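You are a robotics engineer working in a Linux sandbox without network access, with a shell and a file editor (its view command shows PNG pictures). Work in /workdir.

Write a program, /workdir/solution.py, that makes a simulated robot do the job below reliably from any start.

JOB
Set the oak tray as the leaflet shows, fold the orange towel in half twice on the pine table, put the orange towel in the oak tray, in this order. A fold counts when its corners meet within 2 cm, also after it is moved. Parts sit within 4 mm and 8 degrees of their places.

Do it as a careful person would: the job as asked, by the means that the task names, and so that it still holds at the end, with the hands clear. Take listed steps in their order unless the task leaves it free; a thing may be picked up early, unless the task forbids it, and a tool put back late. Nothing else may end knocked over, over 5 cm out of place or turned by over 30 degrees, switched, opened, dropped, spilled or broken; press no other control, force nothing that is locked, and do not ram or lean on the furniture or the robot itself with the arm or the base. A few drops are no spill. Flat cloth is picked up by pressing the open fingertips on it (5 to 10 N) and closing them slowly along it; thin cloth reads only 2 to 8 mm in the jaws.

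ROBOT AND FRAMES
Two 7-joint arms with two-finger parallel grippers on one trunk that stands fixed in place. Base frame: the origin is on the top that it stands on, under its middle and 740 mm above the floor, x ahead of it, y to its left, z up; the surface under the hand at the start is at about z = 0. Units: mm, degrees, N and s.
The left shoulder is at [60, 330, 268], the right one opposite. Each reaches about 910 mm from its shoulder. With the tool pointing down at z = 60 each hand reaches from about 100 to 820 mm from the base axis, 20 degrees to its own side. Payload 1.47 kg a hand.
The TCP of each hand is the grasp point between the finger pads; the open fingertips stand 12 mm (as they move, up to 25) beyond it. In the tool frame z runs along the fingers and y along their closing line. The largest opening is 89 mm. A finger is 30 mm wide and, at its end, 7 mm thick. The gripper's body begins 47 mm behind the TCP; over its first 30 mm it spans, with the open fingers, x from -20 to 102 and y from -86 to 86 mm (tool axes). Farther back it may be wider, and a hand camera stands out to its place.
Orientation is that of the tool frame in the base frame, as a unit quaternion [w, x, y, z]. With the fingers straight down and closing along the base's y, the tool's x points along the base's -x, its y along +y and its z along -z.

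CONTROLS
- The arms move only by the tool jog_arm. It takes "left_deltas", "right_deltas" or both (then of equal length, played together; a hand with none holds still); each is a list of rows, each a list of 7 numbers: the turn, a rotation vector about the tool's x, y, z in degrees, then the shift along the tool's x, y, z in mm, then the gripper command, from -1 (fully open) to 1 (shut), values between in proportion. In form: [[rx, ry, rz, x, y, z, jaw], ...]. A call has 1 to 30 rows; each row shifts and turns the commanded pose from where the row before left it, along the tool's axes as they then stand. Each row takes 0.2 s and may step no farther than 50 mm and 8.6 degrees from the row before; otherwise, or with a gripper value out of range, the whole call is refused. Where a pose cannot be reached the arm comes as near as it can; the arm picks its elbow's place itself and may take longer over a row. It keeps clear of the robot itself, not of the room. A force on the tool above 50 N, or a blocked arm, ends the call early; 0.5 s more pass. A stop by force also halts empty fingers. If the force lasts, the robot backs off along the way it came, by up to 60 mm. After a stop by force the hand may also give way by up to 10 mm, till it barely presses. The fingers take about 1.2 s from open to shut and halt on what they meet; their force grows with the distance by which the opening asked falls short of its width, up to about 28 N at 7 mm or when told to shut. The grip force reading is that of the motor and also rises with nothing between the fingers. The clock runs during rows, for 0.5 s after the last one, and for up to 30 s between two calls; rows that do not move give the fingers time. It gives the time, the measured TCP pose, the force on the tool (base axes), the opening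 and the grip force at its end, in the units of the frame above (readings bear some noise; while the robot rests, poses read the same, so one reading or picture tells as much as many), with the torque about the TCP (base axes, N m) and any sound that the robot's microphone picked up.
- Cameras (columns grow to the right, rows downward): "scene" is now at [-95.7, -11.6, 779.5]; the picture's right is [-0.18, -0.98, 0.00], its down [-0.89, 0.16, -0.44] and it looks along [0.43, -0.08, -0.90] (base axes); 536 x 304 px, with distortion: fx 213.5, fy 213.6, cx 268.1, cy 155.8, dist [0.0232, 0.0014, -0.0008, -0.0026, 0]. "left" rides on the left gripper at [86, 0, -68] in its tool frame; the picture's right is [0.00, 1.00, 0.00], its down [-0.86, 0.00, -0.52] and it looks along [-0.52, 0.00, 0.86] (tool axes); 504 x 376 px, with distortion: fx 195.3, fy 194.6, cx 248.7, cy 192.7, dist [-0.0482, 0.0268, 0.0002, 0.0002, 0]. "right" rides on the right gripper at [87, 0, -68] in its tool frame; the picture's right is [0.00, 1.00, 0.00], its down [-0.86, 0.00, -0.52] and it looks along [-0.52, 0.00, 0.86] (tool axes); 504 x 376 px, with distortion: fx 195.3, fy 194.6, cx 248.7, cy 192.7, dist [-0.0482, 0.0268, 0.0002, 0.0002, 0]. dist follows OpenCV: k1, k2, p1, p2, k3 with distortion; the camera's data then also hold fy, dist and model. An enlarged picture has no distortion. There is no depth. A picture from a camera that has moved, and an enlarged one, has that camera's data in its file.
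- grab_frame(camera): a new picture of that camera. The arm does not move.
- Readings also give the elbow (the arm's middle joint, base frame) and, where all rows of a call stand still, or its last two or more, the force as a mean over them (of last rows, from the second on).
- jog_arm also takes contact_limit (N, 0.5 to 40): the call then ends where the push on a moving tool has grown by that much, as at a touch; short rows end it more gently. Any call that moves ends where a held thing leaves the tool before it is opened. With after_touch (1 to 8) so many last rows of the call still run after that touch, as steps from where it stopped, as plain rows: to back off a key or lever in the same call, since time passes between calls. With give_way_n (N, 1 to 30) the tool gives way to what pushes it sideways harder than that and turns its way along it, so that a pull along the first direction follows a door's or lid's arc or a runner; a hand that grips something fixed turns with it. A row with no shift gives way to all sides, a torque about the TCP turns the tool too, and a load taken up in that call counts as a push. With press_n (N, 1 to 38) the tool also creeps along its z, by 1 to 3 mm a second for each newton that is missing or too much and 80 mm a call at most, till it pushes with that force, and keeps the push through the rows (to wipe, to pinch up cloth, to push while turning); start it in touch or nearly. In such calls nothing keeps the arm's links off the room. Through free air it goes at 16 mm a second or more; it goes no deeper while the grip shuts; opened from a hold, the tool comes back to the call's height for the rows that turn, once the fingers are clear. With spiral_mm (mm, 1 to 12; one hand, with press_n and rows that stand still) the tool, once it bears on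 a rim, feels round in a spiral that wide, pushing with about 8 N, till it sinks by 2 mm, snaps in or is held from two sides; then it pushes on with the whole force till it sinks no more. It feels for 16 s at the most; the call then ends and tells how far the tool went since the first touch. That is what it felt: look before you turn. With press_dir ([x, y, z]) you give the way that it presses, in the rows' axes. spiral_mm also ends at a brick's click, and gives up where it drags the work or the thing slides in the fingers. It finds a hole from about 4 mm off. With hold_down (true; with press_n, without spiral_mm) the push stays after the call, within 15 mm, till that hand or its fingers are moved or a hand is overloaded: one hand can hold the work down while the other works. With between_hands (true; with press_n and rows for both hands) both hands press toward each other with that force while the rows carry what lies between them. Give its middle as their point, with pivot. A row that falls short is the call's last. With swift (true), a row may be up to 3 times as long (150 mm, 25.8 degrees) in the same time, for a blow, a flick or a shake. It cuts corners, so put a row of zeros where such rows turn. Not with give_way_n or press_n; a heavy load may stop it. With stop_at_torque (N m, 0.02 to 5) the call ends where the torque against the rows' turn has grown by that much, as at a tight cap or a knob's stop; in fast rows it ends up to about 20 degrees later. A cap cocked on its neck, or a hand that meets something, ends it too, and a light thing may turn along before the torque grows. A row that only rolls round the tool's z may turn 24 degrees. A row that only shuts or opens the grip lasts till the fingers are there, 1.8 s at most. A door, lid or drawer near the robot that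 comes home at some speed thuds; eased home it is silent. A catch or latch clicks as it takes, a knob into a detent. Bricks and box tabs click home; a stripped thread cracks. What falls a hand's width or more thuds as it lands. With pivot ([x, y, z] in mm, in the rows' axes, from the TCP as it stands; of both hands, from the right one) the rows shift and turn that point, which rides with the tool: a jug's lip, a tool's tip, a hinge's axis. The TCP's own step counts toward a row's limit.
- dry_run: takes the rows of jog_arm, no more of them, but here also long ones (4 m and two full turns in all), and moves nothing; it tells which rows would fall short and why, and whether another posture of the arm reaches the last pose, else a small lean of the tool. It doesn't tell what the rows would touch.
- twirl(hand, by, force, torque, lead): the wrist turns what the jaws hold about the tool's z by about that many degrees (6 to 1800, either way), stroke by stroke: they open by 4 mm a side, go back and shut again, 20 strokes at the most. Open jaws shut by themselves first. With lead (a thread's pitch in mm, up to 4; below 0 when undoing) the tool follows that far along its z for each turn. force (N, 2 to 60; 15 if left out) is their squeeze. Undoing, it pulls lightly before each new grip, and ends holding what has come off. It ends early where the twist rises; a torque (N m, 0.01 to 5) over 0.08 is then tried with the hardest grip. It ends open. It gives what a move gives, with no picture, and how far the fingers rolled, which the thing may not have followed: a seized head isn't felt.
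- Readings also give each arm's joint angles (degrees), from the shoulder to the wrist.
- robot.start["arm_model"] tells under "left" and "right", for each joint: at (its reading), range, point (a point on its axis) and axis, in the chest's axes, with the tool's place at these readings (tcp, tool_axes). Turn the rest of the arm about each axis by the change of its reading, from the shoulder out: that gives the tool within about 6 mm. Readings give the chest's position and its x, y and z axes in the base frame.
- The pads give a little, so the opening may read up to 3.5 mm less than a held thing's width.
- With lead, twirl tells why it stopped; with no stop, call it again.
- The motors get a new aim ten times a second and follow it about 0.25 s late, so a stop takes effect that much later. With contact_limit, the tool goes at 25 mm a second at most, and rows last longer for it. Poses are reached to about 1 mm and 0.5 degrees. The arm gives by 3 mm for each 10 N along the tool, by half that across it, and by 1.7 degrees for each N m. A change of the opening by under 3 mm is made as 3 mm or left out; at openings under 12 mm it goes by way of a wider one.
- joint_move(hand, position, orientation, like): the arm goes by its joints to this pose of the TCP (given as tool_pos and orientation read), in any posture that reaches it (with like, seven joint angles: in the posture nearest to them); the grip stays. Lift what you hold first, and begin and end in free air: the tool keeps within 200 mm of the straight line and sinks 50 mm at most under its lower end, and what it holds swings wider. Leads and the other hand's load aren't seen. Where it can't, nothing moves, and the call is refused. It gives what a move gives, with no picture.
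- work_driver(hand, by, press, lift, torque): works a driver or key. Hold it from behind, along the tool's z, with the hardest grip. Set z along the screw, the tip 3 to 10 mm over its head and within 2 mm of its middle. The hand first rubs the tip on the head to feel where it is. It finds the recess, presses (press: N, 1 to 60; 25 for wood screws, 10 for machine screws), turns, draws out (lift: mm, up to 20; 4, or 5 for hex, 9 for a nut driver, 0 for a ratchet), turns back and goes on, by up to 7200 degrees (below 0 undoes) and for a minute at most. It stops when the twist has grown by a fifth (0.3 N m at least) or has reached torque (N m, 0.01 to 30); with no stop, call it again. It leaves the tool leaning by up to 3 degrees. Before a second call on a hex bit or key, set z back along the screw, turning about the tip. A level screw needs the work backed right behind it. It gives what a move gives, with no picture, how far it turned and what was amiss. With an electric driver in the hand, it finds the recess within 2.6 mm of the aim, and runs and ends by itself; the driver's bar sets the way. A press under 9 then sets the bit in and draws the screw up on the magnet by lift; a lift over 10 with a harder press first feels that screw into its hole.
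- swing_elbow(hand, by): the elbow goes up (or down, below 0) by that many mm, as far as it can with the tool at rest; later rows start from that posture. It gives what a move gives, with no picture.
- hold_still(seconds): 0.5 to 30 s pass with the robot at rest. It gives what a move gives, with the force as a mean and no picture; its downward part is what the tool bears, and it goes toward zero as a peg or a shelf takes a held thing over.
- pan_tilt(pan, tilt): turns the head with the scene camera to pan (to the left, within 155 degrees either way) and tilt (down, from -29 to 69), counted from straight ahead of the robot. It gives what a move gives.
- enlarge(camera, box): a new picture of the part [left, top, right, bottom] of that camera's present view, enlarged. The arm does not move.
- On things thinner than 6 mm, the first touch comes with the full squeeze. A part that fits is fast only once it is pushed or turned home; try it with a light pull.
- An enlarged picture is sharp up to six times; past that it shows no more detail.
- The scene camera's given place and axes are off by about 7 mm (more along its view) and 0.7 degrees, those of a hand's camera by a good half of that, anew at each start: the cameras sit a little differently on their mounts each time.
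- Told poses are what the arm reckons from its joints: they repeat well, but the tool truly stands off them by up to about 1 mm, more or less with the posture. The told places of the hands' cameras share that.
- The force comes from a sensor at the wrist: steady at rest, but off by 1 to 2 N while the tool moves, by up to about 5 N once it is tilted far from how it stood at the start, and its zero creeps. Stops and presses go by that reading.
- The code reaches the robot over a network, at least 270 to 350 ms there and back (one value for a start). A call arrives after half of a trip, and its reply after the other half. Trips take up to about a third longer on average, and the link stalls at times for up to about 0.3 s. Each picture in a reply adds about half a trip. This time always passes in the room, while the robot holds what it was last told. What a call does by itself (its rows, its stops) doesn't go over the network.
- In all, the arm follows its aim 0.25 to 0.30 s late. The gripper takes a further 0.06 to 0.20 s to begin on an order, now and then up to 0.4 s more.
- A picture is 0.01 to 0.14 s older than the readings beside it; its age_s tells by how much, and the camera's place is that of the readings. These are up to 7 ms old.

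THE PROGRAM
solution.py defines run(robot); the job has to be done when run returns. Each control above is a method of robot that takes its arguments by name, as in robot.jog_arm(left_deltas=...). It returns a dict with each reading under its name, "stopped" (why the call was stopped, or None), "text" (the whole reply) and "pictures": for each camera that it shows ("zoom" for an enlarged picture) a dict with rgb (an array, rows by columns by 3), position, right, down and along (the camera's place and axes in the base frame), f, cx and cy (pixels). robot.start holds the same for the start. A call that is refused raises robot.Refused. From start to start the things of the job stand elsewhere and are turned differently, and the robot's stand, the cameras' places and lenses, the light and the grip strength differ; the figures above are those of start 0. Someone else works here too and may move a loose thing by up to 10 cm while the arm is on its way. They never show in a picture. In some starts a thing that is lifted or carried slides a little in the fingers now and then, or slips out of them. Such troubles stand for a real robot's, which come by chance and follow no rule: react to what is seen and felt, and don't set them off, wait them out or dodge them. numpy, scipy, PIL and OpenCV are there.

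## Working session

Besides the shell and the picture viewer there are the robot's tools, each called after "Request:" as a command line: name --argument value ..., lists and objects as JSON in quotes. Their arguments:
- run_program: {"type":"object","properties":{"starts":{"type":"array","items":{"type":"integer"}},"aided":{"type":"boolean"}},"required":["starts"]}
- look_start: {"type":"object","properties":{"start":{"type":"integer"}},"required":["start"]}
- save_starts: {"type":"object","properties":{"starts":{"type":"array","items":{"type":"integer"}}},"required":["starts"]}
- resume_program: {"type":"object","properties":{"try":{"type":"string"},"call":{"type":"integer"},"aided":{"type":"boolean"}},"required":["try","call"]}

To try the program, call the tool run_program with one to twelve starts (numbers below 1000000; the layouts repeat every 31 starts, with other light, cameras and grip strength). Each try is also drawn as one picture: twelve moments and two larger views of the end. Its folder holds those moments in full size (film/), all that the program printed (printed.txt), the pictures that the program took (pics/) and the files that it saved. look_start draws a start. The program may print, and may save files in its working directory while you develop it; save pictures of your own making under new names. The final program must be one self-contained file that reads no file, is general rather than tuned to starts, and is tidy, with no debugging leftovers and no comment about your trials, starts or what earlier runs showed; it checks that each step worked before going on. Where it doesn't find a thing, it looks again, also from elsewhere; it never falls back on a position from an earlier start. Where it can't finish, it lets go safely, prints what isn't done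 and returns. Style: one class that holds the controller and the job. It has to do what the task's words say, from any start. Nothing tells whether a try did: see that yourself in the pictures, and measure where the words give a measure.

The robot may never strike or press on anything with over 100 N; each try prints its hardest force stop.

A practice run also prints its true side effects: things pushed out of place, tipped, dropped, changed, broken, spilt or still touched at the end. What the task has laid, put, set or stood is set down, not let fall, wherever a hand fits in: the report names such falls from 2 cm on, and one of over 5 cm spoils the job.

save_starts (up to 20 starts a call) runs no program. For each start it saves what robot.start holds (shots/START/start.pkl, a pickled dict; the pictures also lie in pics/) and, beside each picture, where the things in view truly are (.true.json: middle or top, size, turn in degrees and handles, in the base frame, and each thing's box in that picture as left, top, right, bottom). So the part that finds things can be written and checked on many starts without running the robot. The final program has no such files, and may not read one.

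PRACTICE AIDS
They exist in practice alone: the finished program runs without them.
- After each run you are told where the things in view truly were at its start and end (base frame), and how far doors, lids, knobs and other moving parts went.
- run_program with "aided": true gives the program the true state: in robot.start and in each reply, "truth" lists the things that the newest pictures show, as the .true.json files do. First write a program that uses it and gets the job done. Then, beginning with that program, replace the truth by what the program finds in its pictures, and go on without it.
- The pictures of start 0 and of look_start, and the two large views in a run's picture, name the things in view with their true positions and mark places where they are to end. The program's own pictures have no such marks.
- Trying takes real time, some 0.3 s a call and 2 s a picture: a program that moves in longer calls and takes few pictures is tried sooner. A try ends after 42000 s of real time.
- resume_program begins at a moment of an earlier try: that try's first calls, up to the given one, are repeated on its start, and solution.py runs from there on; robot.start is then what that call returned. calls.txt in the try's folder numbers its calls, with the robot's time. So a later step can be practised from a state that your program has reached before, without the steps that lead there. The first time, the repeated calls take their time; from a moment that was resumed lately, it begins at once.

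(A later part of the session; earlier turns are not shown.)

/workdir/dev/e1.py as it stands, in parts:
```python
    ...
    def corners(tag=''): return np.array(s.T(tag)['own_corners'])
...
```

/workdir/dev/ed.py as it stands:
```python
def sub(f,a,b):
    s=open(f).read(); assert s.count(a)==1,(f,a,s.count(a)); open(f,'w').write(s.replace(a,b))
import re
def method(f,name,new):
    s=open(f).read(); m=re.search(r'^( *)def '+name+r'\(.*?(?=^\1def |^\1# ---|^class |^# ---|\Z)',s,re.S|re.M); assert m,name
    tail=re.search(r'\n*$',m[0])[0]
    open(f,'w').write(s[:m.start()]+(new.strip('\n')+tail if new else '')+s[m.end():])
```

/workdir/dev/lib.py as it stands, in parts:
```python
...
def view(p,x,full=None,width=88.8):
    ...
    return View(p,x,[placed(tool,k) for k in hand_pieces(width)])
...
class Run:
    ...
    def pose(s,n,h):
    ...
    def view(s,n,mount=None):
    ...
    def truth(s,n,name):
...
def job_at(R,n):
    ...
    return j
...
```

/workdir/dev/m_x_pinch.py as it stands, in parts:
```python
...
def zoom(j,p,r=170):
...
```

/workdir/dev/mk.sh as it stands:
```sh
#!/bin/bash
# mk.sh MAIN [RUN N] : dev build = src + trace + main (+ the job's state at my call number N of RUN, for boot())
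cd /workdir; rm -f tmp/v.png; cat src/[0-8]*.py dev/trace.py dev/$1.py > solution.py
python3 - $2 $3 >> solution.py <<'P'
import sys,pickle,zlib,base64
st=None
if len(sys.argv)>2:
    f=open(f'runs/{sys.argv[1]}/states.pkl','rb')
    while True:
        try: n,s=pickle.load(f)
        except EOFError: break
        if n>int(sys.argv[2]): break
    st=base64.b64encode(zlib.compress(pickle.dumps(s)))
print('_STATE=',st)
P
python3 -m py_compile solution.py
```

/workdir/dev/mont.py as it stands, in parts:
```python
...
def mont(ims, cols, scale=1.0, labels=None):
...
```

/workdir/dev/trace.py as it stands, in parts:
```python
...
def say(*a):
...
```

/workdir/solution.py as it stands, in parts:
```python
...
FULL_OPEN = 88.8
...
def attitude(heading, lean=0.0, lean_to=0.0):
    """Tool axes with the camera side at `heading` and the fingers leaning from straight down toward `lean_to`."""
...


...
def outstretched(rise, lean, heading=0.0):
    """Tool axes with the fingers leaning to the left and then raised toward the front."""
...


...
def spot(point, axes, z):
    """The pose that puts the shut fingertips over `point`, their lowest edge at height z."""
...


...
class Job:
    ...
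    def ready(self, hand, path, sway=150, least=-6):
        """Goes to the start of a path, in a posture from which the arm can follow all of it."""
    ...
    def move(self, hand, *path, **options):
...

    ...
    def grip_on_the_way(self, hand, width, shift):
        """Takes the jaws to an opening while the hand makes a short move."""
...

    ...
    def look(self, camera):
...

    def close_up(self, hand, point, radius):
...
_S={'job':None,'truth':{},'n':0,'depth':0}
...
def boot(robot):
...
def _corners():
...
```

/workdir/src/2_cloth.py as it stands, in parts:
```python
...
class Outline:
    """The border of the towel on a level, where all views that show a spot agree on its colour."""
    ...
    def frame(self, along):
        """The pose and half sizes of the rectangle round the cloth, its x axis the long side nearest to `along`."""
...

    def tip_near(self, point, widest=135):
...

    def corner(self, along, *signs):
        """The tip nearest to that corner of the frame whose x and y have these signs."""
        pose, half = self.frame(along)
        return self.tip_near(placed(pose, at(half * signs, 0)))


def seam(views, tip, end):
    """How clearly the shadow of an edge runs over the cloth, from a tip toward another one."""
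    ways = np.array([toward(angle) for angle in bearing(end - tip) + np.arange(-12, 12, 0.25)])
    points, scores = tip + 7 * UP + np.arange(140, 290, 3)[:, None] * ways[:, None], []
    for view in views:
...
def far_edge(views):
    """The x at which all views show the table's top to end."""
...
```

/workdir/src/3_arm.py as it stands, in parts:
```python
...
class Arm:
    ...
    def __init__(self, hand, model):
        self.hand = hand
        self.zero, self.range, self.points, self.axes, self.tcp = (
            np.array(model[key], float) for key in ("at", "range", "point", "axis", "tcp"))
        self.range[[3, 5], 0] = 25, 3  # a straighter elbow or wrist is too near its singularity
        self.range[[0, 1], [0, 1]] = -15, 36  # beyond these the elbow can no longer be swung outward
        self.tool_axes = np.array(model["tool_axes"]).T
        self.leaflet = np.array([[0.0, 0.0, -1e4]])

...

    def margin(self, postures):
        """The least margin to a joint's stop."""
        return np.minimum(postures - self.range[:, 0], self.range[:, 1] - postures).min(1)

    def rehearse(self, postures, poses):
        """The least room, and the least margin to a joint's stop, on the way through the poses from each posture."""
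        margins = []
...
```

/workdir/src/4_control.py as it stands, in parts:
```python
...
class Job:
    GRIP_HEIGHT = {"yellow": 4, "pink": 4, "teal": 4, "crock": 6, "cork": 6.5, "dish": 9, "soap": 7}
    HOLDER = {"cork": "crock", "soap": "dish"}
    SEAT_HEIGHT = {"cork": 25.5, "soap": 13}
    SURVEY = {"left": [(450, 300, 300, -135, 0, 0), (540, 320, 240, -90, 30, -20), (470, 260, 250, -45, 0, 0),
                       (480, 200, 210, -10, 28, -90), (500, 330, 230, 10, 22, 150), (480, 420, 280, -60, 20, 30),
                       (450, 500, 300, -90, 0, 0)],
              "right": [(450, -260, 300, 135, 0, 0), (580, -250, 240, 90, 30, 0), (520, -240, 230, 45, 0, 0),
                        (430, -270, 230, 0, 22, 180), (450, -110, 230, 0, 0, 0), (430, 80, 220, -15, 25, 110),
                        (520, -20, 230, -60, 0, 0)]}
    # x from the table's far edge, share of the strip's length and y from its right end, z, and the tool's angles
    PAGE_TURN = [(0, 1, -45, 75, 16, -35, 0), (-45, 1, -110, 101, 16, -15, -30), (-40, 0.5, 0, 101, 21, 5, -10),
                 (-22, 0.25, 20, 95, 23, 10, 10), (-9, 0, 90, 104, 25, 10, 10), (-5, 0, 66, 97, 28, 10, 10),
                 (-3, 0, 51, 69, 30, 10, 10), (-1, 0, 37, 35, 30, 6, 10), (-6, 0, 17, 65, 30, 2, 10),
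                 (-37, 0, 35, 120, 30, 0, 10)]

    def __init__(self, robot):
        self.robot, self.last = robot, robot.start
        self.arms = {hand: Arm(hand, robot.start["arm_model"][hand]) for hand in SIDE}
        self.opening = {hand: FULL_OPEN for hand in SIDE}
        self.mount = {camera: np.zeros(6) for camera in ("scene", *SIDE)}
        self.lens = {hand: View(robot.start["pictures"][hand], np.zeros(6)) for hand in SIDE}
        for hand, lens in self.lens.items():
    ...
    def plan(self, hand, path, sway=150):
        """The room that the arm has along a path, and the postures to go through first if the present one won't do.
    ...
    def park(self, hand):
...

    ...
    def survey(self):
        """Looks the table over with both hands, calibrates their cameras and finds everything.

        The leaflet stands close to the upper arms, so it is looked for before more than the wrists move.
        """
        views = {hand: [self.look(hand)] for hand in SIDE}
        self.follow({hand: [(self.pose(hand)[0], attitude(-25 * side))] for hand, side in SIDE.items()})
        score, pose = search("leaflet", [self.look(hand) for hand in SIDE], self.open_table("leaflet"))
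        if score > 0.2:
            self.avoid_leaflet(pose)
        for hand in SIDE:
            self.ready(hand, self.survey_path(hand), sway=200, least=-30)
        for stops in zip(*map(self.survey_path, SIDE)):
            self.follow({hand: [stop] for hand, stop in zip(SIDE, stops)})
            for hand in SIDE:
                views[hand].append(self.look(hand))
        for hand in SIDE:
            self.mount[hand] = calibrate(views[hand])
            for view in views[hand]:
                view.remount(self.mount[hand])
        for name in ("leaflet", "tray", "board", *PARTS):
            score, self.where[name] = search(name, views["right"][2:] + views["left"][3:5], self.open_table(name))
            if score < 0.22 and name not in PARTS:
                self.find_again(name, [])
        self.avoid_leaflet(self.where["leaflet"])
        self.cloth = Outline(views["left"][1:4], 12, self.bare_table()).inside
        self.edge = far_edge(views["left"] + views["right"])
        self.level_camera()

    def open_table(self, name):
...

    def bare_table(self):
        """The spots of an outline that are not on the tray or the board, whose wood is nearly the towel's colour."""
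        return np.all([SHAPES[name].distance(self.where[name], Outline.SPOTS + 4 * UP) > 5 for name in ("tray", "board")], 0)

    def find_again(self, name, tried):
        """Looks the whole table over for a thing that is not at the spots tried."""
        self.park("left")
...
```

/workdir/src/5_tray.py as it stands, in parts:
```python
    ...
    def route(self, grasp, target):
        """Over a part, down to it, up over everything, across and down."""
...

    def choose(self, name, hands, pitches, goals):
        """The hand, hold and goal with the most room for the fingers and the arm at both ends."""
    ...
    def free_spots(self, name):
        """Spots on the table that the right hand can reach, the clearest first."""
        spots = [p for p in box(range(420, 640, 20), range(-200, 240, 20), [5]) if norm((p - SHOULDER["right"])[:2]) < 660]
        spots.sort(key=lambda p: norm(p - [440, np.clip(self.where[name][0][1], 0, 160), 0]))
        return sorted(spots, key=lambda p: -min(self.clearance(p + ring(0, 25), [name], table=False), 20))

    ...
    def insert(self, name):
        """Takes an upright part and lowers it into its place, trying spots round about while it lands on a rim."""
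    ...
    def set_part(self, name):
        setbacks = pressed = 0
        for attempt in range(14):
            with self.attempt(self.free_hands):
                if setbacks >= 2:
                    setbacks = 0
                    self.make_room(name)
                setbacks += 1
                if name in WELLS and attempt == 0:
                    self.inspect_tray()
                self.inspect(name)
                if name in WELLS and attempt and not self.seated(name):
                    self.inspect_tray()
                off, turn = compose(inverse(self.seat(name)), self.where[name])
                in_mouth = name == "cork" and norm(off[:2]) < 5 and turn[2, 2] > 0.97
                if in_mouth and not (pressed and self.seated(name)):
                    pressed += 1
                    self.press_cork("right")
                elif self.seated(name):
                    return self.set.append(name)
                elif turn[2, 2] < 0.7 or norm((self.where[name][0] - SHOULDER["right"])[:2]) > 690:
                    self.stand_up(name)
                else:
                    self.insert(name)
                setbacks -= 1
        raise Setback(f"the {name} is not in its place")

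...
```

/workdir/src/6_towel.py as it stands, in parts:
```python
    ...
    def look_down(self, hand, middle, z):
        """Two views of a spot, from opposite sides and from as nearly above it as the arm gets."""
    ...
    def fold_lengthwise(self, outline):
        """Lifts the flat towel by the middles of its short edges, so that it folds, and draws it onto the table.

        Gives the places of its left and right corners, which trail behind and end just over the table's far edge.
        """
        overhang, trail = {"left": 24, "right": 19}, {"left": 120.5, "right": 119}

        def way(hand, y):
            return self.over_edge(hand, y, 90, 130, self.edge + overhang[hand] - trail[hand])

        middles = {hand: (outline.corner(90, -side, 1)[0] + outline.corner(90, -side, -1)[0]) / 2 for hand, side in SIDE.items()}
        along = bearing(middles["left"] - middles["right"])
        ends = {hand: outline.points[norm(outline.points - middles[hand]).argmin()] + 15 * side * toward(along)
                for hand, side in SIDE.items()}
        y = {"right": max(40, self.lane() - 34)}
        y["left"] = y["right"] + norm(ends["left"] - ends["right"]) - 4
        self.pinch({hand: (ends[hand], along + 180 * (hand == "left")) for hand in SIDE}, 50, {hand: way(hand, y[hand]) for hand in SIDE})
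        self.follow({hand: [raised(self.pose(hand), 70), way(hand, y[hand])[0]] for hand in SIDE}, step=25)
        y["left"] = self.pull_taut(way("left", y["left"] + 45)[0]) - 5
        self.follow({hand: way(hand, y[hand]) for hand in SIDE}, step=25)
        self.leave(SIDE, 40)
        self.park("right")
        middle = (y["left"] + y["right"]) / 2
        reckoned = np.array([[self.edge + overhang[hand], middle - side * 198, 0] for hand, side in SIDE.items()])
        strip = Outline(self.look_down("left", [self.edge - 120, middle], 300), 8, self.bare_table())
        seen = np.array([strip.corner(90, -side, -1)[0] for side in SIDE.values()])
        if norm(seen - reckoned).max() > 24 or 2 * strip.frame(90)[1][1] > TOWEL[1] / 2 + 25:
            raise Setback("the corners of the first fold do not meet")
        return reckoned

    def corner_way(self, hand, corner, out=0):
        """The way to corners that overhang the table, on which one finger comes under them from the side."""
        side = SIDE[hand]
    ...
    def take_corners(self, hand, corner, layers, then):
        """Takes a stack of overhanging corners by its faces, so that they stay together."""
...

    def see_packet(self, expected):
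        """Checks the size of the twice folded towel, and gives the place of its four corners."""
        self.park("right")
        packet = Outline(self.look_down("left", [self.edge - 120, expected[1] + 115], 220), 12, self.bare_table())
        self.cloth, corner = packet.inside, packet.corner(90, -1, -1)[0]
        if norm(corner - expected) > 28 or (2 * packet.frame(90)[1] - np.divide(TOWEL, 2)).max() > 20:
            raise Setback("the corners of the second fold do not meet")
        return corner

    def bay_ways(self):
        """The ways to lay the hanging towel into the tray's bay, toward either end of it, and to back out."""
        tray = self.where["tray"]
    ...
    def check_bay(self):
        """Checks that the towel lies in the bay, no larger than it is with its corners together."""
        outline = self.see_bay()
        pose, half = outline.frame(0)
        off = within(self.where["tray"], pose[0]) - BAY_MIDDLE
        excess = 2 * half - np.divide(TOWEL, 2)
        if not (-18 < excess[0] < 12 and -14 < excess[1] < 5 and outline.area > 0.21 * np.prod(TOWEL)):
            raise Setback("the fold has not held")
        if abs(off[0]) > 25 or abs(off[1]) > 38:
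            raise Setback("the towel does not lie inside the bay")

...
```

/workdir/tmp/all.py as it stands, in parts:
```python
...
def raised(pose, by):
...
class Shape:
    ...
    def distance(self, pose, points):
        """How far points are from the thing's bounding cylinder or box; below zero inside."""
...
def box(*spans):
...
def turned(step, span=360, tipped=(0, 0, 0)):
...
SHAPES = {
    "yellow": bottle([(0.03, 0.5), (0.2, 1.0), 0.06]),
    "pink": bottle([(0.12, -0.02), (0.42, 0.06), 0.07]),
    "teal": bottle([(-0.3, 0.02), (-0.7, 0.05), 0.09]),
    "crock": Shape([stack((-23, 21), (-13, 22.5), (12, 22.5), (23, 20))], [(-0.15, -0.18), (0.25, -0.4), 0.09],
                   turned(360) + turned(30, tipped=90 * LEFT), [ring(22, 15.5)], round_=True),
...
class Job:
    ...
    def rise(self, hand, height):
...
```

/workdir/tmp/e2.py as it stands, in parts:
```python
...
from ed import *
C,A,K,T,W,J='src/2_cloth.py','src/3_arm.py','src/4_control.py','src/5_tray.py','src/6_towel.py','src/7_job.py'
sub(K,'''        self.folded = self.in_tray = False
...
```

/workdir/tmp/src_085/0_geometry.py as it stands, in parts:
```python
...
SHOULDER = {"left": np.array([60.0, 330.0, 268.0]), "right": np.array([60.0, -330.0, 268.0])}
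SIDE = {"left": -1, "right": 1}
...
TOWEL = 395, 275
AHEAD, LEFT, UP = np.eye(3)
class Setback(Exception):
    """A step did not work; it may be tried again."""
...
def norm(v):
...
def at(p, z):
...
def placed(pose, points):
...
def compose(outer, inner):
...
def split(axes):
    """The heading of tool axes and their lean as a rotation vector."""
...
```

View /workdir/tmp/v.png

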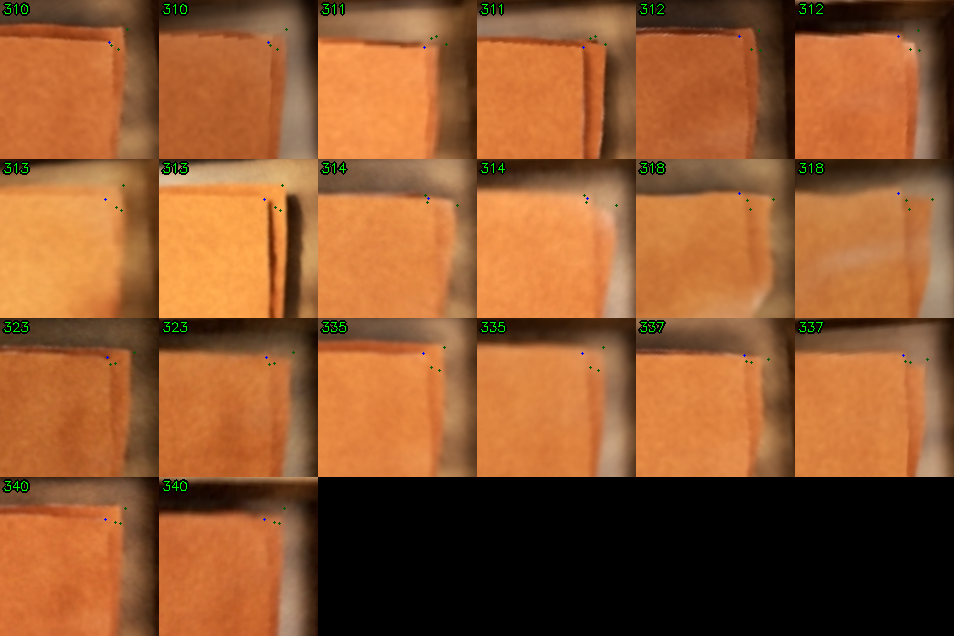

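```bash
cd /workdir; cat > tmp/e3.py <<'P'
import sys; sys.path.insert(0,'dev')
from ed import *
G,C,A,K,T,W,J='src/0_geometry.py','src/2_cloth.py','src/3_arm.py','src/4_control.py','src/5_tray.py','src/6_towel.py','src/7_job.py'
sub(A,'''        self.range[[3, 5], 0] = 25, 3  # a straighter elbow or wrist is too near its singularity
        self.range[[0, 1], [0, 1]] = -15, 36  # beyond these the elbow can no longer be swung outward
''','''        self.range[3, 0] = 23  # the controller stretches the elbow no farther
        self.comfort = self.range.copy()  # keeps the wrist off its singularity, and the elbow free to swing outward
        self.comfort[[0, 1, 5], [0, 1, 0]] = -15, 36 if hand == "right" else 52, 3
''')
method(A,'margin','''
    def margin(self, postures):
        """The least margin to a joint's stop, which counts heavily once it is used up, or to the end of its comfort."""
        hard, soft = (np.minimum(postures - low, high - postures).min(1) for low, high in (self.range.T, self.comfort.T))
        return np.minimum(10 * (hard - 1), soft)
''')
sub(K,'''    HOLDER = {''','''    EASY_REACH = 615
    HOLDER = {''')
sub(T,'''        spots = [p for p in box(range(420, 640, 20), range(-200, 240, 20), [5]) if norm((p - SHOULDER["right"])[:2]) < 660]
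''','''        spots = [p for p in box(range(420, 640, 20), range(-200, 240, 20), [5])
                 if norm((p - SHOULDER["right"])[:2]) < self.EASY_REACH - 10]
''')
sub(T,'''SHOULDER["right"])[:2]) > 690:''','''SHOULDER["right"])[:2]) > self.EASY_REACH:''')
method(K,'bare_table','''
    def bare_table(self):
        """The spots of an outline that are on the table, but not on the tray or the board, whose wood is reddish."""
        gaps = [SHAPES[name].distance(self.where[name], Outline.SPOTS + 4 * UP) for name in ("tray", "board")]
        return (np.min(gaps, 0) > 5) & (Outline.SPOTS[..., 0] < self.edge - 1)
''')
sub(K,'''        self.cloth = Outline(views["left"][1:4], 12, self.bare_table()).inside
        self.edge = far_edge(views["left"] + views["right"])
''','''        self.edge = far_edge(views["left"] + views["right"])
        self.cloth = Outline(views["left"][1:4], 12, self.bare_table()).inside
''')
sub(C,'''        return self.tip_near(placed(pose, at(half * signs, 0)))
''','''        return self.tip_near(placed(pose, at(half * signs, 0)))

    def crossing(self, axis, level):
        """Where a line of constant x (axis 0) or y (axis 1) enters and leaves the cloth."""
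        along = self.points[np.argsort(abs(self.points[:, axis] - level))[:36], 1 - axis]
        return np.percentile(along, [25, 75])
''')
sub(W,'''        reckoned = np.array([[self.edge + overhang[hand], middle - side * 198, 0] for hand, side in SIDE.items()])
        strip = Outline(self.look_down("left", [self.edge - 120, middle], 300), 8, self.bare_table())
        seen = np.array([strip.corner(90, -side, -1)[0] for side in SIDE.values()])
        if norm(seen - reckoned).max() > 24 or 2 * strip.frame(90)[1][1] > TOWEL[1] / 2 + 25:
            raise Setback("the corners of the first fold do not meet")
        return reckoned
''','''        strip = Outline(self.look_down("left", [self.edge - 120, middle], 300), 8, self.bare_table())
        seen = strip.crossing(0, self.edge - 28)
        widths = [self.edge + overhang[hand] - strip.crossing(1, middle - 140 * side)[0] for hand, side in SIDE.items()]
        if abs(seen - middle - np.array([-2, 2]) * (TOWEL[0] / 4 + 1)).max() > 16 or not 120 < min(widths) <= max(widths) < 148:
            raise Setback("the corners of the first fold do not meet")
        middle += 0.6 * (seen.mean() - middle)
        return [np.array([self.edge + overhang[hand], middle - side * 198, 0]) for hand, side in SIDE.items()]
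''')
method(W,'see_packet','''
    def see_packet(self, expected):
        """Checks the size of the twice folded towel, and gives the place of its four corners."""
        self.park("right")
        packet = Outline(self.look_down("left", [self.edge - 120, expected[1] + 115], 220), 12, self.bare_table())
        self.cloth, ends = packet.inside, packet.crossing(0, self.edge - 24)
        size = np.ptp(ends), expected[0] - packet.crossing(1, ends[0] + 50)[0]
        if abs(size - np.divide(TOWEL, 2)).max() > 20:
            raise Setback("the corners of the second fold do not meet")
        return np.array([expected[0], ends[0], 0])
''')
sub(W,'-14 < excess[1] < 5 and','-14 < excess[1] < 8 and')
sub(K,'''(-9, 0, 90, 104, 25, 10, 10), (-5, 0, 66, 97, 28, 10, 10),
                 (-3, 0, 51, 69, 30, 10, 10), (-1, 0, 37, 35, 30, 6, 10), (-6, 0, 17, 65, 30, 2, 10),
                 (-37, 0''','''(-13, 0, 90, 104, 25, 10, 10), (-9, 0, 66, 97, 28, 10, 10),
                 (-7, 0, 51, 69, 30, 10, 10), (-5, 0, 37, 35, 30, 6, 10), (-10, 0, 17, 65, 30, 2, 10),
                 (-41, 0''')
P
python3 tmp/e3.py; cat > tmp/a10.py <<'P'
import sys,re; sys.path.insert(0,'dev')
from lib import *
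for d in sorted(glob.glob('runs/088_start*')):
    R=Run(d)
    for l in open(d+'/say.txt'):
        if 'RESULT fold2' in l:
            n=int(l.split()[0][1:]); j=job_at(R,n); k=np.array(R.truth(n,'orange towel')['own_corners'])
            vs=[R.view(m) for m in [m for m in R.files if m<=n][-2:]]; o=Outline(vs,12,j.bare_table()); e=o.crossing(0,j.edge-24); j.edge+=100
            old=Outline(vs,12,j.bare_table()).corner(90,-1,-1)[0]; j.edge-=100
            print(d[14:],np.array([old[1]-k[:,1].mean(),e[0]-k[:,1].mean(),np.ptp(e),j.edge+19-o.crossing(1,e[0]+50)[0]]),end=';')
print()
for d,n in (('088_start322',78),('088_start317',76)):
    R=Run(d); j=job_at(R,n); print(j.where['pink'][0],np.array(j.free_spots('pink')[:12:2])[:,:2].tolist())
    goals = [(at(s, 36), axes) for s in j.free_spots('pink')[:12:2] for axes in turned(45)]
    r=j.choose('pink',("right","left"),(-65, -45, -35, 35, 45, 65),goals); print(r[0],r[3][0],j.plan(r[0],j.route(compose(j.where['pink'],r[1]),compose(r[3],r[1])))[0])
P
python3 tmp/a10.py
```

```text
310 [ -5.9  -2.5 195.5 140.1];311 [ -6.4  -2.8 197.2 136. ];312 [  1.7   0.8 190.5 135. ];313 [ -2.   -1.8 196.5 143. ];314 [ -9.4  -9.4 204.  136.5];318 [-11.5  -5.1 197.9 134.5];323 [ -8.3  -6.2 198.  137. ];335 [ -5.7  -2.2 195.  137. ];337 [ -4.7  -0.2 194.2 133.5];340 [ -3.4  -2.2 195.  136. ];
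[371.6 212.4  13.6] [[520.0, 60.0], [480.0, 100.0], [540.0, 20.0], [480.0, 80.0], [500.0, 60.0], [480.0, -140.0]]
left [480. 100.  36.] 12.190677612822753
[349.  208.3  14.7] [[500.0, 60.0], [460.0, 40.0], [520.0, 60.0], [440.0, 20.0], [520.0, 40.0], [500.0, 20.0]]
left [500.  60.  36.] 16.43403849716124
```

```bash
cd /workdir; sed -i 's/return np.array(\[expected\[0\], ends\[0\], 0\])/return np.array([expected[0], ends[0] - 2, 0])/' src/6_towel.py; cat dev/x.sh; cat > dev/m_x.py <<'P'
def rep(j,tag,cam='left'):
    j.look(cam); k=_corners()[_S['order']]; say('R',tag,(k[0]-_S['k0']).astype(int),(k-k[0])[1:].round().astype(int),'2D',max(norm((a-b)[:2]) for a in k for b in k),'top',_S['truth']['orange towel']['top_z']); return k
def side(j,y):
    p=np.array([j.edge-10,y,15]); j.close_up('left',p,V.get('r',110))
@guarded
def run(robot):
    j=boot(robot); j.look('left'); k=_corners(); _S['order']=sorted(range(4),key=lambda i:(k[i,1]>k[:,1].mean(),k[i,2])); k=k[_S['order']]; _S['k0']=k[0]
    m=k[:,1].mean(); start,goal=np.array([j.edge+24,m+198,0]),np.array([j.edge+19,m-198,0]); rep(j,'start')
    turn = [spot([j.edge + x, goal[1] + share * (start[1] - goal[1]) + y], outstretched(*angles), z) for x, share, y, z, *angles in V.get('path',j.PAGE_TURN)]
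    j.take_corners("left", start, 2, turn); rep(j,'grip')
    j.move("left", *turn[:-2], step=20); rep(j,'landed'); side(j,m-60)
    exec(V['do']) if 'do' in V else j.grip_on_the_way("left", 36, [0, -12, 0])
    rep(j,'open')
    j.move("left", *turn[-2:], step=15); rep(j,'away')
    j.opening['left']=FULL_OPEN; j.ready('left',[spot([j.edge-10,m-60],attitude(0,10,0),70)]); side(j,m-90)
P
cat > dev/x.sh <<'P'
#!/bin/bash
# x.sh RUN N 'V=dict(..)' : build m_x for a resume
cd /workdir; dev/mk.sh m_x $1 $2; echo "$3" >> solution.py
P
cat > dev/xs.sh <<'P'
#!/bin/bash
cd /workdir; D=runs/$(ls runs | tail -1); echo $D $(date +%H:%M); grep -v "touch\|outline\|TOWEL" $D/say.txt | cut -c1-${1:-200}; Z=$(ls $D/pics/*zoom.png 2>/dev/null); [ -n "$Z" ] && python3 dev/mont.py 2 1 $Z
P
dev/x.sh 088_start318 508 'V={}'
```

```text
#!/bin/bash
# x.sh RUN N 'dict'
cd /workdir; dev/mk.sh m_x $1 $2; echo "V=$3" >> solution.py
```

Request:
resume_program --try "088_start318" --call 508 --aided true

```text
start 318: the program ran to its end; ended at 1147 s after 22 calls; force stops 0; side effects: none; picture: runs/090_start318/film.png
truly, at the start (base frame, mm): oak tray middle [574.0, -160.0, 12.0], turned 80.0 degrees; teal miniature middle [432.0, 53.0, 14.0], turned 89.0 degrees; pink miniature middle [335.0, 142.0, 44.0], turned -65.0 degrees; yellow miniature middle [385.0, 123.0, 44.0], turned -84.0 degrees; stoneware crock middle [354.0, -26.0, 31.0], turned -95.0 degrees; wide cork middle [345.0, -100.0, 19.0], turned 90.0 degrees; china dish middle [329.0, -266.0, 20.0], turned 87.0 degrees; olive soap tablet middle [379.0, -166.0, 19.0], turned 8.0 degrees; orange towel middle [581.0, 261.0, 18.0], its own corners [[583.0, 326.0, 2.0], [461.0, 247.0, 11.0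], [644.0, 180.0, 3.0], [614.0, 335.0, 15.0]], 32% lying open; pine table top [340.0, -10.0, 0.0], turned -90.0 degrees; oak tray top [568.0, -197.0, 6.0], turned 80.0 degrees; toiletries board middle [345.0, -50.0, 4.0], turned 90.0 degrees; oak tray leaflet middle [173.0, 7.0, 133.0], turned 92.0 degrees
truly, at the end (base frame, mm): oak tray middle [574.0, -160.0, 12.0], turned 80.0 degrees; teal miniature middle [561.0, -66.0, 42.0], turned 107.0 degrees; pink miniature middle [523.0, -60.0, 42.0], turned -75.0 degrees; yellow miniature middle [485.0, -52.0, 42.0], turned -93.0 degrees; stoneware crock middle [610.0, -74.0, 29.0], turned -106.0 degrees; wide cork middle [611.0, -74.0, 55.0], turned 80.0 degrees; china dish middle [680.0, -87.0, 18.0], turned 80.0 degrees; olive soap tablet middle [680.0, -87.0, 31.0], turned 80.0 degrees; orange towel middle [702.0, 122.0, 11.0], its own corners [[755.0, 26.0, -8.0], [759.0, 33.0, 21.0], [757.0, 15.0, 15.0], [761.0, 27.0, 10.0]], 26% lying open; pine table top [340.0, -10.0, 0.0], turned -90.0 degrees; oak tray top [568.0, -197.0, 6.0], turned 80.0 degrees; yellow t-shirt middle [606.0, -441.0, 31.0], its own corners (two of the hem, then the upper outer ends) [[574.0, -453.0, 9.0], [600.0, -460.0, 1.0], [664.0, -528.0, 1.0], [579.0, -342.0, 2.0]], the middle of its top edge [650.0, -425.0, 2.0], 22% lying open; toiletries board middle [349.0, -56.0, 4.0], turned 90.0 degrees
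```

```bash
cd /workdir; dev/xs.sh
```

```text
runs/090_start318 09:37
#5 R start [0,0,0] [[5,2,20],[7,396,5],[6,396,11]] 2D 396 top 27.0
#12 grip [l,4.8,27.1]
#13 R grip [0,0,0] [[5,2,20],[-6,377,47],[-6,378,52]] 2D 378 top 44
#15 R landed [-2,-2,2] [[4,2,20],[-30,38,70],[-28,35,73]] 2D 50 top 67
#18 R open [-2,-2,1] [[4,2,21],[-3,20,59],[-11,14,65]] 2D 20.2 top 58
#20 R away [-3,-2,0] [[6,1,18],[4,7,29],[2,-11,23]] 2D 18.1 top 32
```

View /workdir/tmp/v.png

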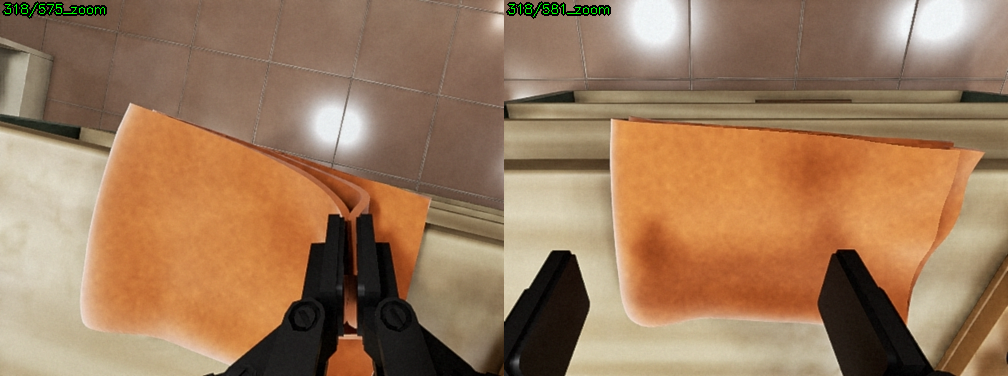

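```bash
cd /workdir; python3 - <<'P'
import sys; sys.path.insert(0,'dev')
from ed import *
sub('dev/m_x.py','''    turn = [''','''    for y,z,d in V.get('wipe',()):
        j.opening['left']=V.get('w',20); A=attitude(V.get('hd',0)); p=spot([j.edge-V.get('in',16),m+y],A,z); q=spot([j.edge-V.get('in',16),m+y+d],A,z)
        j.ready('left',[raised(p,40),p]); j.move('left',p,step=12); rep(j,'down'); say(j.pose('left')[0],j.last['left_force']); j.move('left',q,step=3); rep(j,'wiped');  j.move('left',raised(q,40),step=12); rep(j,'up')
    j.rise('left',120)
    turn = [''')
P
dev/x.sh 088_start318 508 'V=dict(wipe=[(-150,7,-10)])'
```

```text
(no output)
```

Request:
resume_program --try "088_start318" --call 508 --aided true

```text
start 318: the program ran to its end; ended at 1112 s after 5 calls; force stops 0; side effects: none; picture: runs/091_start318/film.png
truly, at the start (base frame, mm): oak tray middle [574.0, -160.0, 12.0], turned 80.0 degrees; teal miniature middle [432.0, 53.0, 14.0], turned 89.0 degrees; pink miniature middle [335.0, 142.0, 44.0], turned -65.0 degrees; yellow miniature middle [385.0, 123.0, 44.0], turned -84.0 degrees; stoneware crock middle [354.0, -26.0, 31.0], turned -95.0 degrees; wide cork middle [345.0, -100.0, 19.0], turned 90.0 degrees; china dish middle [329.0, -266.0, 20.0], turned 87.0 degrees; olive soap tablet middle [379.0, -166.0, 19.0], turned 8.0 degrees; orange towel middle [581.0, 261.0, 18.0], its own corners [[583.0, 326.0, 2.0], [461.0, 247.0, 11.0], [644.0, 180.0, 3.0], [614.0, 335.0, 15.0]], 32% lying open; pine table top [340.0, -10.0, 0.0], turned -90.0 degrees; oak tray top [568.0, -197.0, 6.0], turned 80.0 degrees; toiletries board middle [345.0, -50.0, 4.0], turned 90.0 degrees; oak tray leaflet middle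 [173.0, 7.0, 133.0], turned 92.0 degrees
truly, at the end (base frame, mm): oak tray middle [574.0, -160.0, 12.0], turned 80.0 degrees; teal miniature middle [561.0, -66.0, 42.0], turned 107.0 degrees; pink miniature middle [523.0, -60.0, 42.0], turned -75.0 degrees; yellow miniature middle [485.0, -52.0, 42.0], turned -93.0 degrees; stoneware crock middle [610.0, -74.0, 29.0], turned -106.0 degrees; wide cork middle [611.0, -74.0, 55.0], turned 80.0 degrees; china dish middle [680.0, -87.0, 18.0], turned 80.0 degrees; olive soap tablet middle [680.0, -87.0, 31.0], turned 80.0 degrees; orange towel middle [701.0, 226.0, 5.0], its own corners [[758.0, 28.0, -8.0], [765.0, 424.0, -3.0], [764.0, 424.0, 3.0], [763.0, 30.0, 12.0]], 51% lying open; pine table top [340.0, -10.0, 0.0], turned -90.0 degrees; oak tray top [568.0, -197.0, 6.0], turned 80.0 degrees; yellow t-shirt middle [606.0, -441.0, 31.0], its own corners (two of the hem, then the upper outer ends) [[574.0, -453.0, 9.0], [600.0, -460.0, 1.0], [664.0, -528.0, 1.0], [579.0, -342.0, 2.0]], the middle of its top edge [650.0, -425.0, 2.0], 22% lying open
```

```bash
cd /workdir; dev/xs.sh
```

```text
runs/091_start318 09:39
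#5 R start [0,0,0] [[5,2,20],[7,396,5],[6,396,11]] 2D 396 top 27.0
#5 TIGHT left -31 ([724,76,72] y0 t180)
#5 SETBACK the left arm has no room for that
```

```bash
cd /workdir; sed -i "s/A=attitude(V.get('hd',0))/A=attitude(0,30,0)/" dev/m_x.py; dev/x.sh 088_start318 508 'V=dict(wipe=[(-150,6,-10)])'
```

```text
(no output)
```

Request:
resume_program --try "088_start318" --call 508 --aided true

```text
start 318: the program ran to its end; ended at 1119 s after 8 calls; force stops 0; side effects: wt towel is still touched; picture: runs/092_start318/film.png
truly, at the start (base frame, mm): oak tray middle [574.0, -160.0, 12.0], turned 80.0 degrees; teal miniature middle [432.0, 53.0, 14.0], turned 89.0 degrees; pink miniature middle [335.0, 142.0, 44.0], turned -65.0 degrees; yellow miniature middle [385.0, 123.0, 44.0], turned -84.0 degrees; stoneware crock middle [354.0, -26.0, 31.0], turned -95.0 degrees; wide cork middle [345.0, -100.0, 19.0], turned 90.0 degrees; china dish middle [329.0, -266.0, 20.0], turned 87.0 degrees; olive soap tablet middle [379.0, -166.0, 19.0], turned 8.0 degrees; orange towel middle [581.0, 261.0, 18.0], its own corners [[583.0, 326.0, 2.0], [461.0, 247.0, 11.0], [644.0, 180.0, 3.0], [614.0, 335.0, 15.0]], 32% lying open; pine table top [340.0, -10.0, 0.0], turned -90.0 degrees; oak tray top [568.0, -197.0, 6.0], turned 80.0 degrees; toiletries board middle [345.0, -50.0, 4.0], turned 90.0 degrees; oak tray leaflet middle [173.0, 7.0, 133.0], turned 92.0 degrees
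truly, at the end (base frame, mm): oak tray middle [574.0, -160.0, 12.0], turned 80.0 degrees; teal miniature middle [561.0, -66.0, 42.0], turned 107.0 degrees; pink miniature middle [523.0, -60.0, 42.0], turned -75.0 degrees; yellow miniature middle [485.0, -52.0, 42.0], turned -93.0 degrees; stoneware crock middle [610.0, -74.0, 29.0], turned -106.0 degrees; wide cork middle [611.0, -74.0, 55.0], turned 80.0 degrees; china dish middle [680.0, -87.0, 18.0], turned 80.0 degrees; olive soap tablet middle [680.0, -87.0, 31.0], turned 80.0 degrees; orange towel middle [701.0, 226.0, 5.0], its own corners [[759.0, 28.0, -6.0], [765.0, 424.0, -3.0], [764.0, 424.0, 3.0], [762.0, 30.0, 14.0]], 51% lying open; pine table top [340.0, -10.0, 0.0], turned -90.0 degrees; oak tray top [568.0, -197.0, 6.0], turned 80.0 degrees; yellow t-shirt middle [606.0, -441.0, 31.0], its own corners (two of the hem, then the upper outer ends) [[574.0, -453.0, 9.0], [600.0, -460.0, 1.0], [664.0, -528.0, 1.0], [579.0, -342.0, 2.0]], the middle of its top edge [650.0, -425.0, 2.0], 22% lying open; toiletries board middle [349.0, -56.0, 4.0], turned 90.0 degrees
```

```bash
cd /workdir; dev/xs.sh
```

```text
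runs/092_start318 09:41
#5 R start [0,0,0] [[5,2,20],[7,396,5],[6,396,11]] 2D 396 top 27.0
#8 R down [1,0,2] [[3,2,20],[6,396,3],[5,396,9]] 2D 396 top 27.0
#8 CRASH             ~~~^^^^^^^^^^^^^^^^^^^^^^^^^^^^^^^^^^^^^^^^
  File "solution.py", line 1694, in say
    with open('say.txt','a') as f: print(f"#{_S['n']}",*([f"{(time.time()-_S['t0'])/60:.0f}min"] if a[0] in ('RESULT','FLAT','CLEARED') else []),*map(_f,a),file=f)
                                                                                                    ^^^^^^^^^^^^^^^^^^^^^^^^^^^^^^^^^^^
ValueError: The truth value of an array with more than one element is ambiguous. Use a.any() or a.all()
```

```bash
cd /workdir; sed -i "s/say(j.pose('left')/say('F',j.pose('left')/" dev/m_x.py; dev/x.sh 088_start318 508 'V=dict(wipe=[(-150,6,-10)])'
```

```text
(no output)
```

Request:
resume_program --try "088_start318" --call 508 --aided true

```text
start 318: the program ran to its end; ended at 1159 s after 30 calls; force stops 0; side effects: none; picture: runs/093_start318/film.png
truly, at the start (base frame, mm): oak tray middle [574.0, -160.0, 12.0], turned 80.0 degrees; teal miniature middle [432.0, 53.0, 14.0], turned 89.0 degrees; pink miniature middle [335.0, 142.0, 44.0], turned -65.0 degrees; yellow miniature middle [385.0, 123.0, 44.0], turned -84.0 degrees; stoneware crock middle [354.0, -26.0, 31.0], turned -95.0 degrees; wide cork middle [345.0, -100.0, 19.0], turned 90.0 degrees; china dish middle [329.0, -266.0, 20.0], turned 87.0 degrees; olive soap tablet middle [379.0, -166.0, 19.0], turned 8.0 degrees; orange towel middle [581.0, 261.0, 18.0], its own corners [[583.0, 326.0, 2.0], [461.0, 247.0, 11.0], [644.0, 180.0, 3.0], [614.0, 335.0, 15.0]], 32% lying open; pine table top [340.0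, -10.0, 0.0], turned -90.0 degrees; oak tray top [568.0, -197.0, 6.0], turned 80.0 degrees; toiletries board middle [345.0, -50.0, 4.0], turned 90.0 degrees; oak tray leaflet middle [173.0, 7.0, 133.0], turned 92.0 degrees
truly, at the end (base frame, mm): oak tray middle [574.0, -160.0, 12.0], turned 80.0 degrees; teal miniature middle [561.0, -66.0, 42.0], turned 107.0 degrees; pink miniature middle [523.0, -60.0, 42.0], turned -75.0 degrees; yellow miniature middle [485.0, -52.0, 42.0], turned -93.0 degrees; stoneware crock middle [610.0, -74.0, 29.0], turned -106.0 degrees; wide cork middle [611.0, -74.0, 55.0], turned 80.0 degrees; china dish middle [680.0, -87.0, 18.0], turned 80.0 degrees; olive soap tablet middle [680.0, -87.0, 31.0], turned 80.0 degrees; orange towel middle [703.0, 125.0, 12.0], its own corners [[757.0, 17.0, -7.0], [751.0, 44.0, 21.0], [758.0, 27.0, 14.0], [762.0, 19.0, 12.0]], 27% lying open; pine table top [340.0, -10.0, 0.0], turned -90.0 degrees; oak tray top [568.0, -197.0, 6.0], turned 80.0 degrees; yellow t-shirt middle [606.0, -441.0, 31.0], its own corners (two of the hem, then the upper outer ends) [[574.0, -453.0, 9.0], [600.0, -460.0, 1.0], [664.0, -528.0, 1.0], [579.0, -342.0, 2.0]], the middle of its top edge [650.0, -425.0, 2.0], 22% lying open; toiletries board middle [349.0, -56.0, 4.0], turned 90.0 degrees
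```

```bash
cd /workdir; dev/xs.sh
```

```text
runs/093_start318 09:44
#5 R start [0,0,0] [[5,2,20],[7,396,5],[6,396,11]] 2D 396 top 27.0
#8 R down [1,0,2] [[3,2,20],[6,396,3],[5,396,9]] 2D 396 top 27.0
#8 F [712,77,35] [-.90,.90,5.0]
#10 R wiped [1,-8,2] [[3,2,20],[8,396,-3],[8,396,3]] 2D 396 top 27.0
#12 R up [-1,-10,1] [[5,2,19],[10,397,-4],[10,397,2]] 2D 397 top 27.0
#20 grip [l,4.8,26.8]
#21 R grip [-1,-10,1] [[5,2,19],[3,377,39],[9,379,45]] 2D 379 top 38
#23 R landed [-1,-11,1] [[4,3,20],[-18,49,61],[-12,49,67]] 2D 52 top 60
#26 R open [-1,-11,1] [[5,2,19],[-6,27,28],[1,10,21]] 2D 27.7 top 40
#28 R away [-1,-11,1] [[5,2,19],[-6,27,28],[1,10,21]] 2D 27.7 top 40
```

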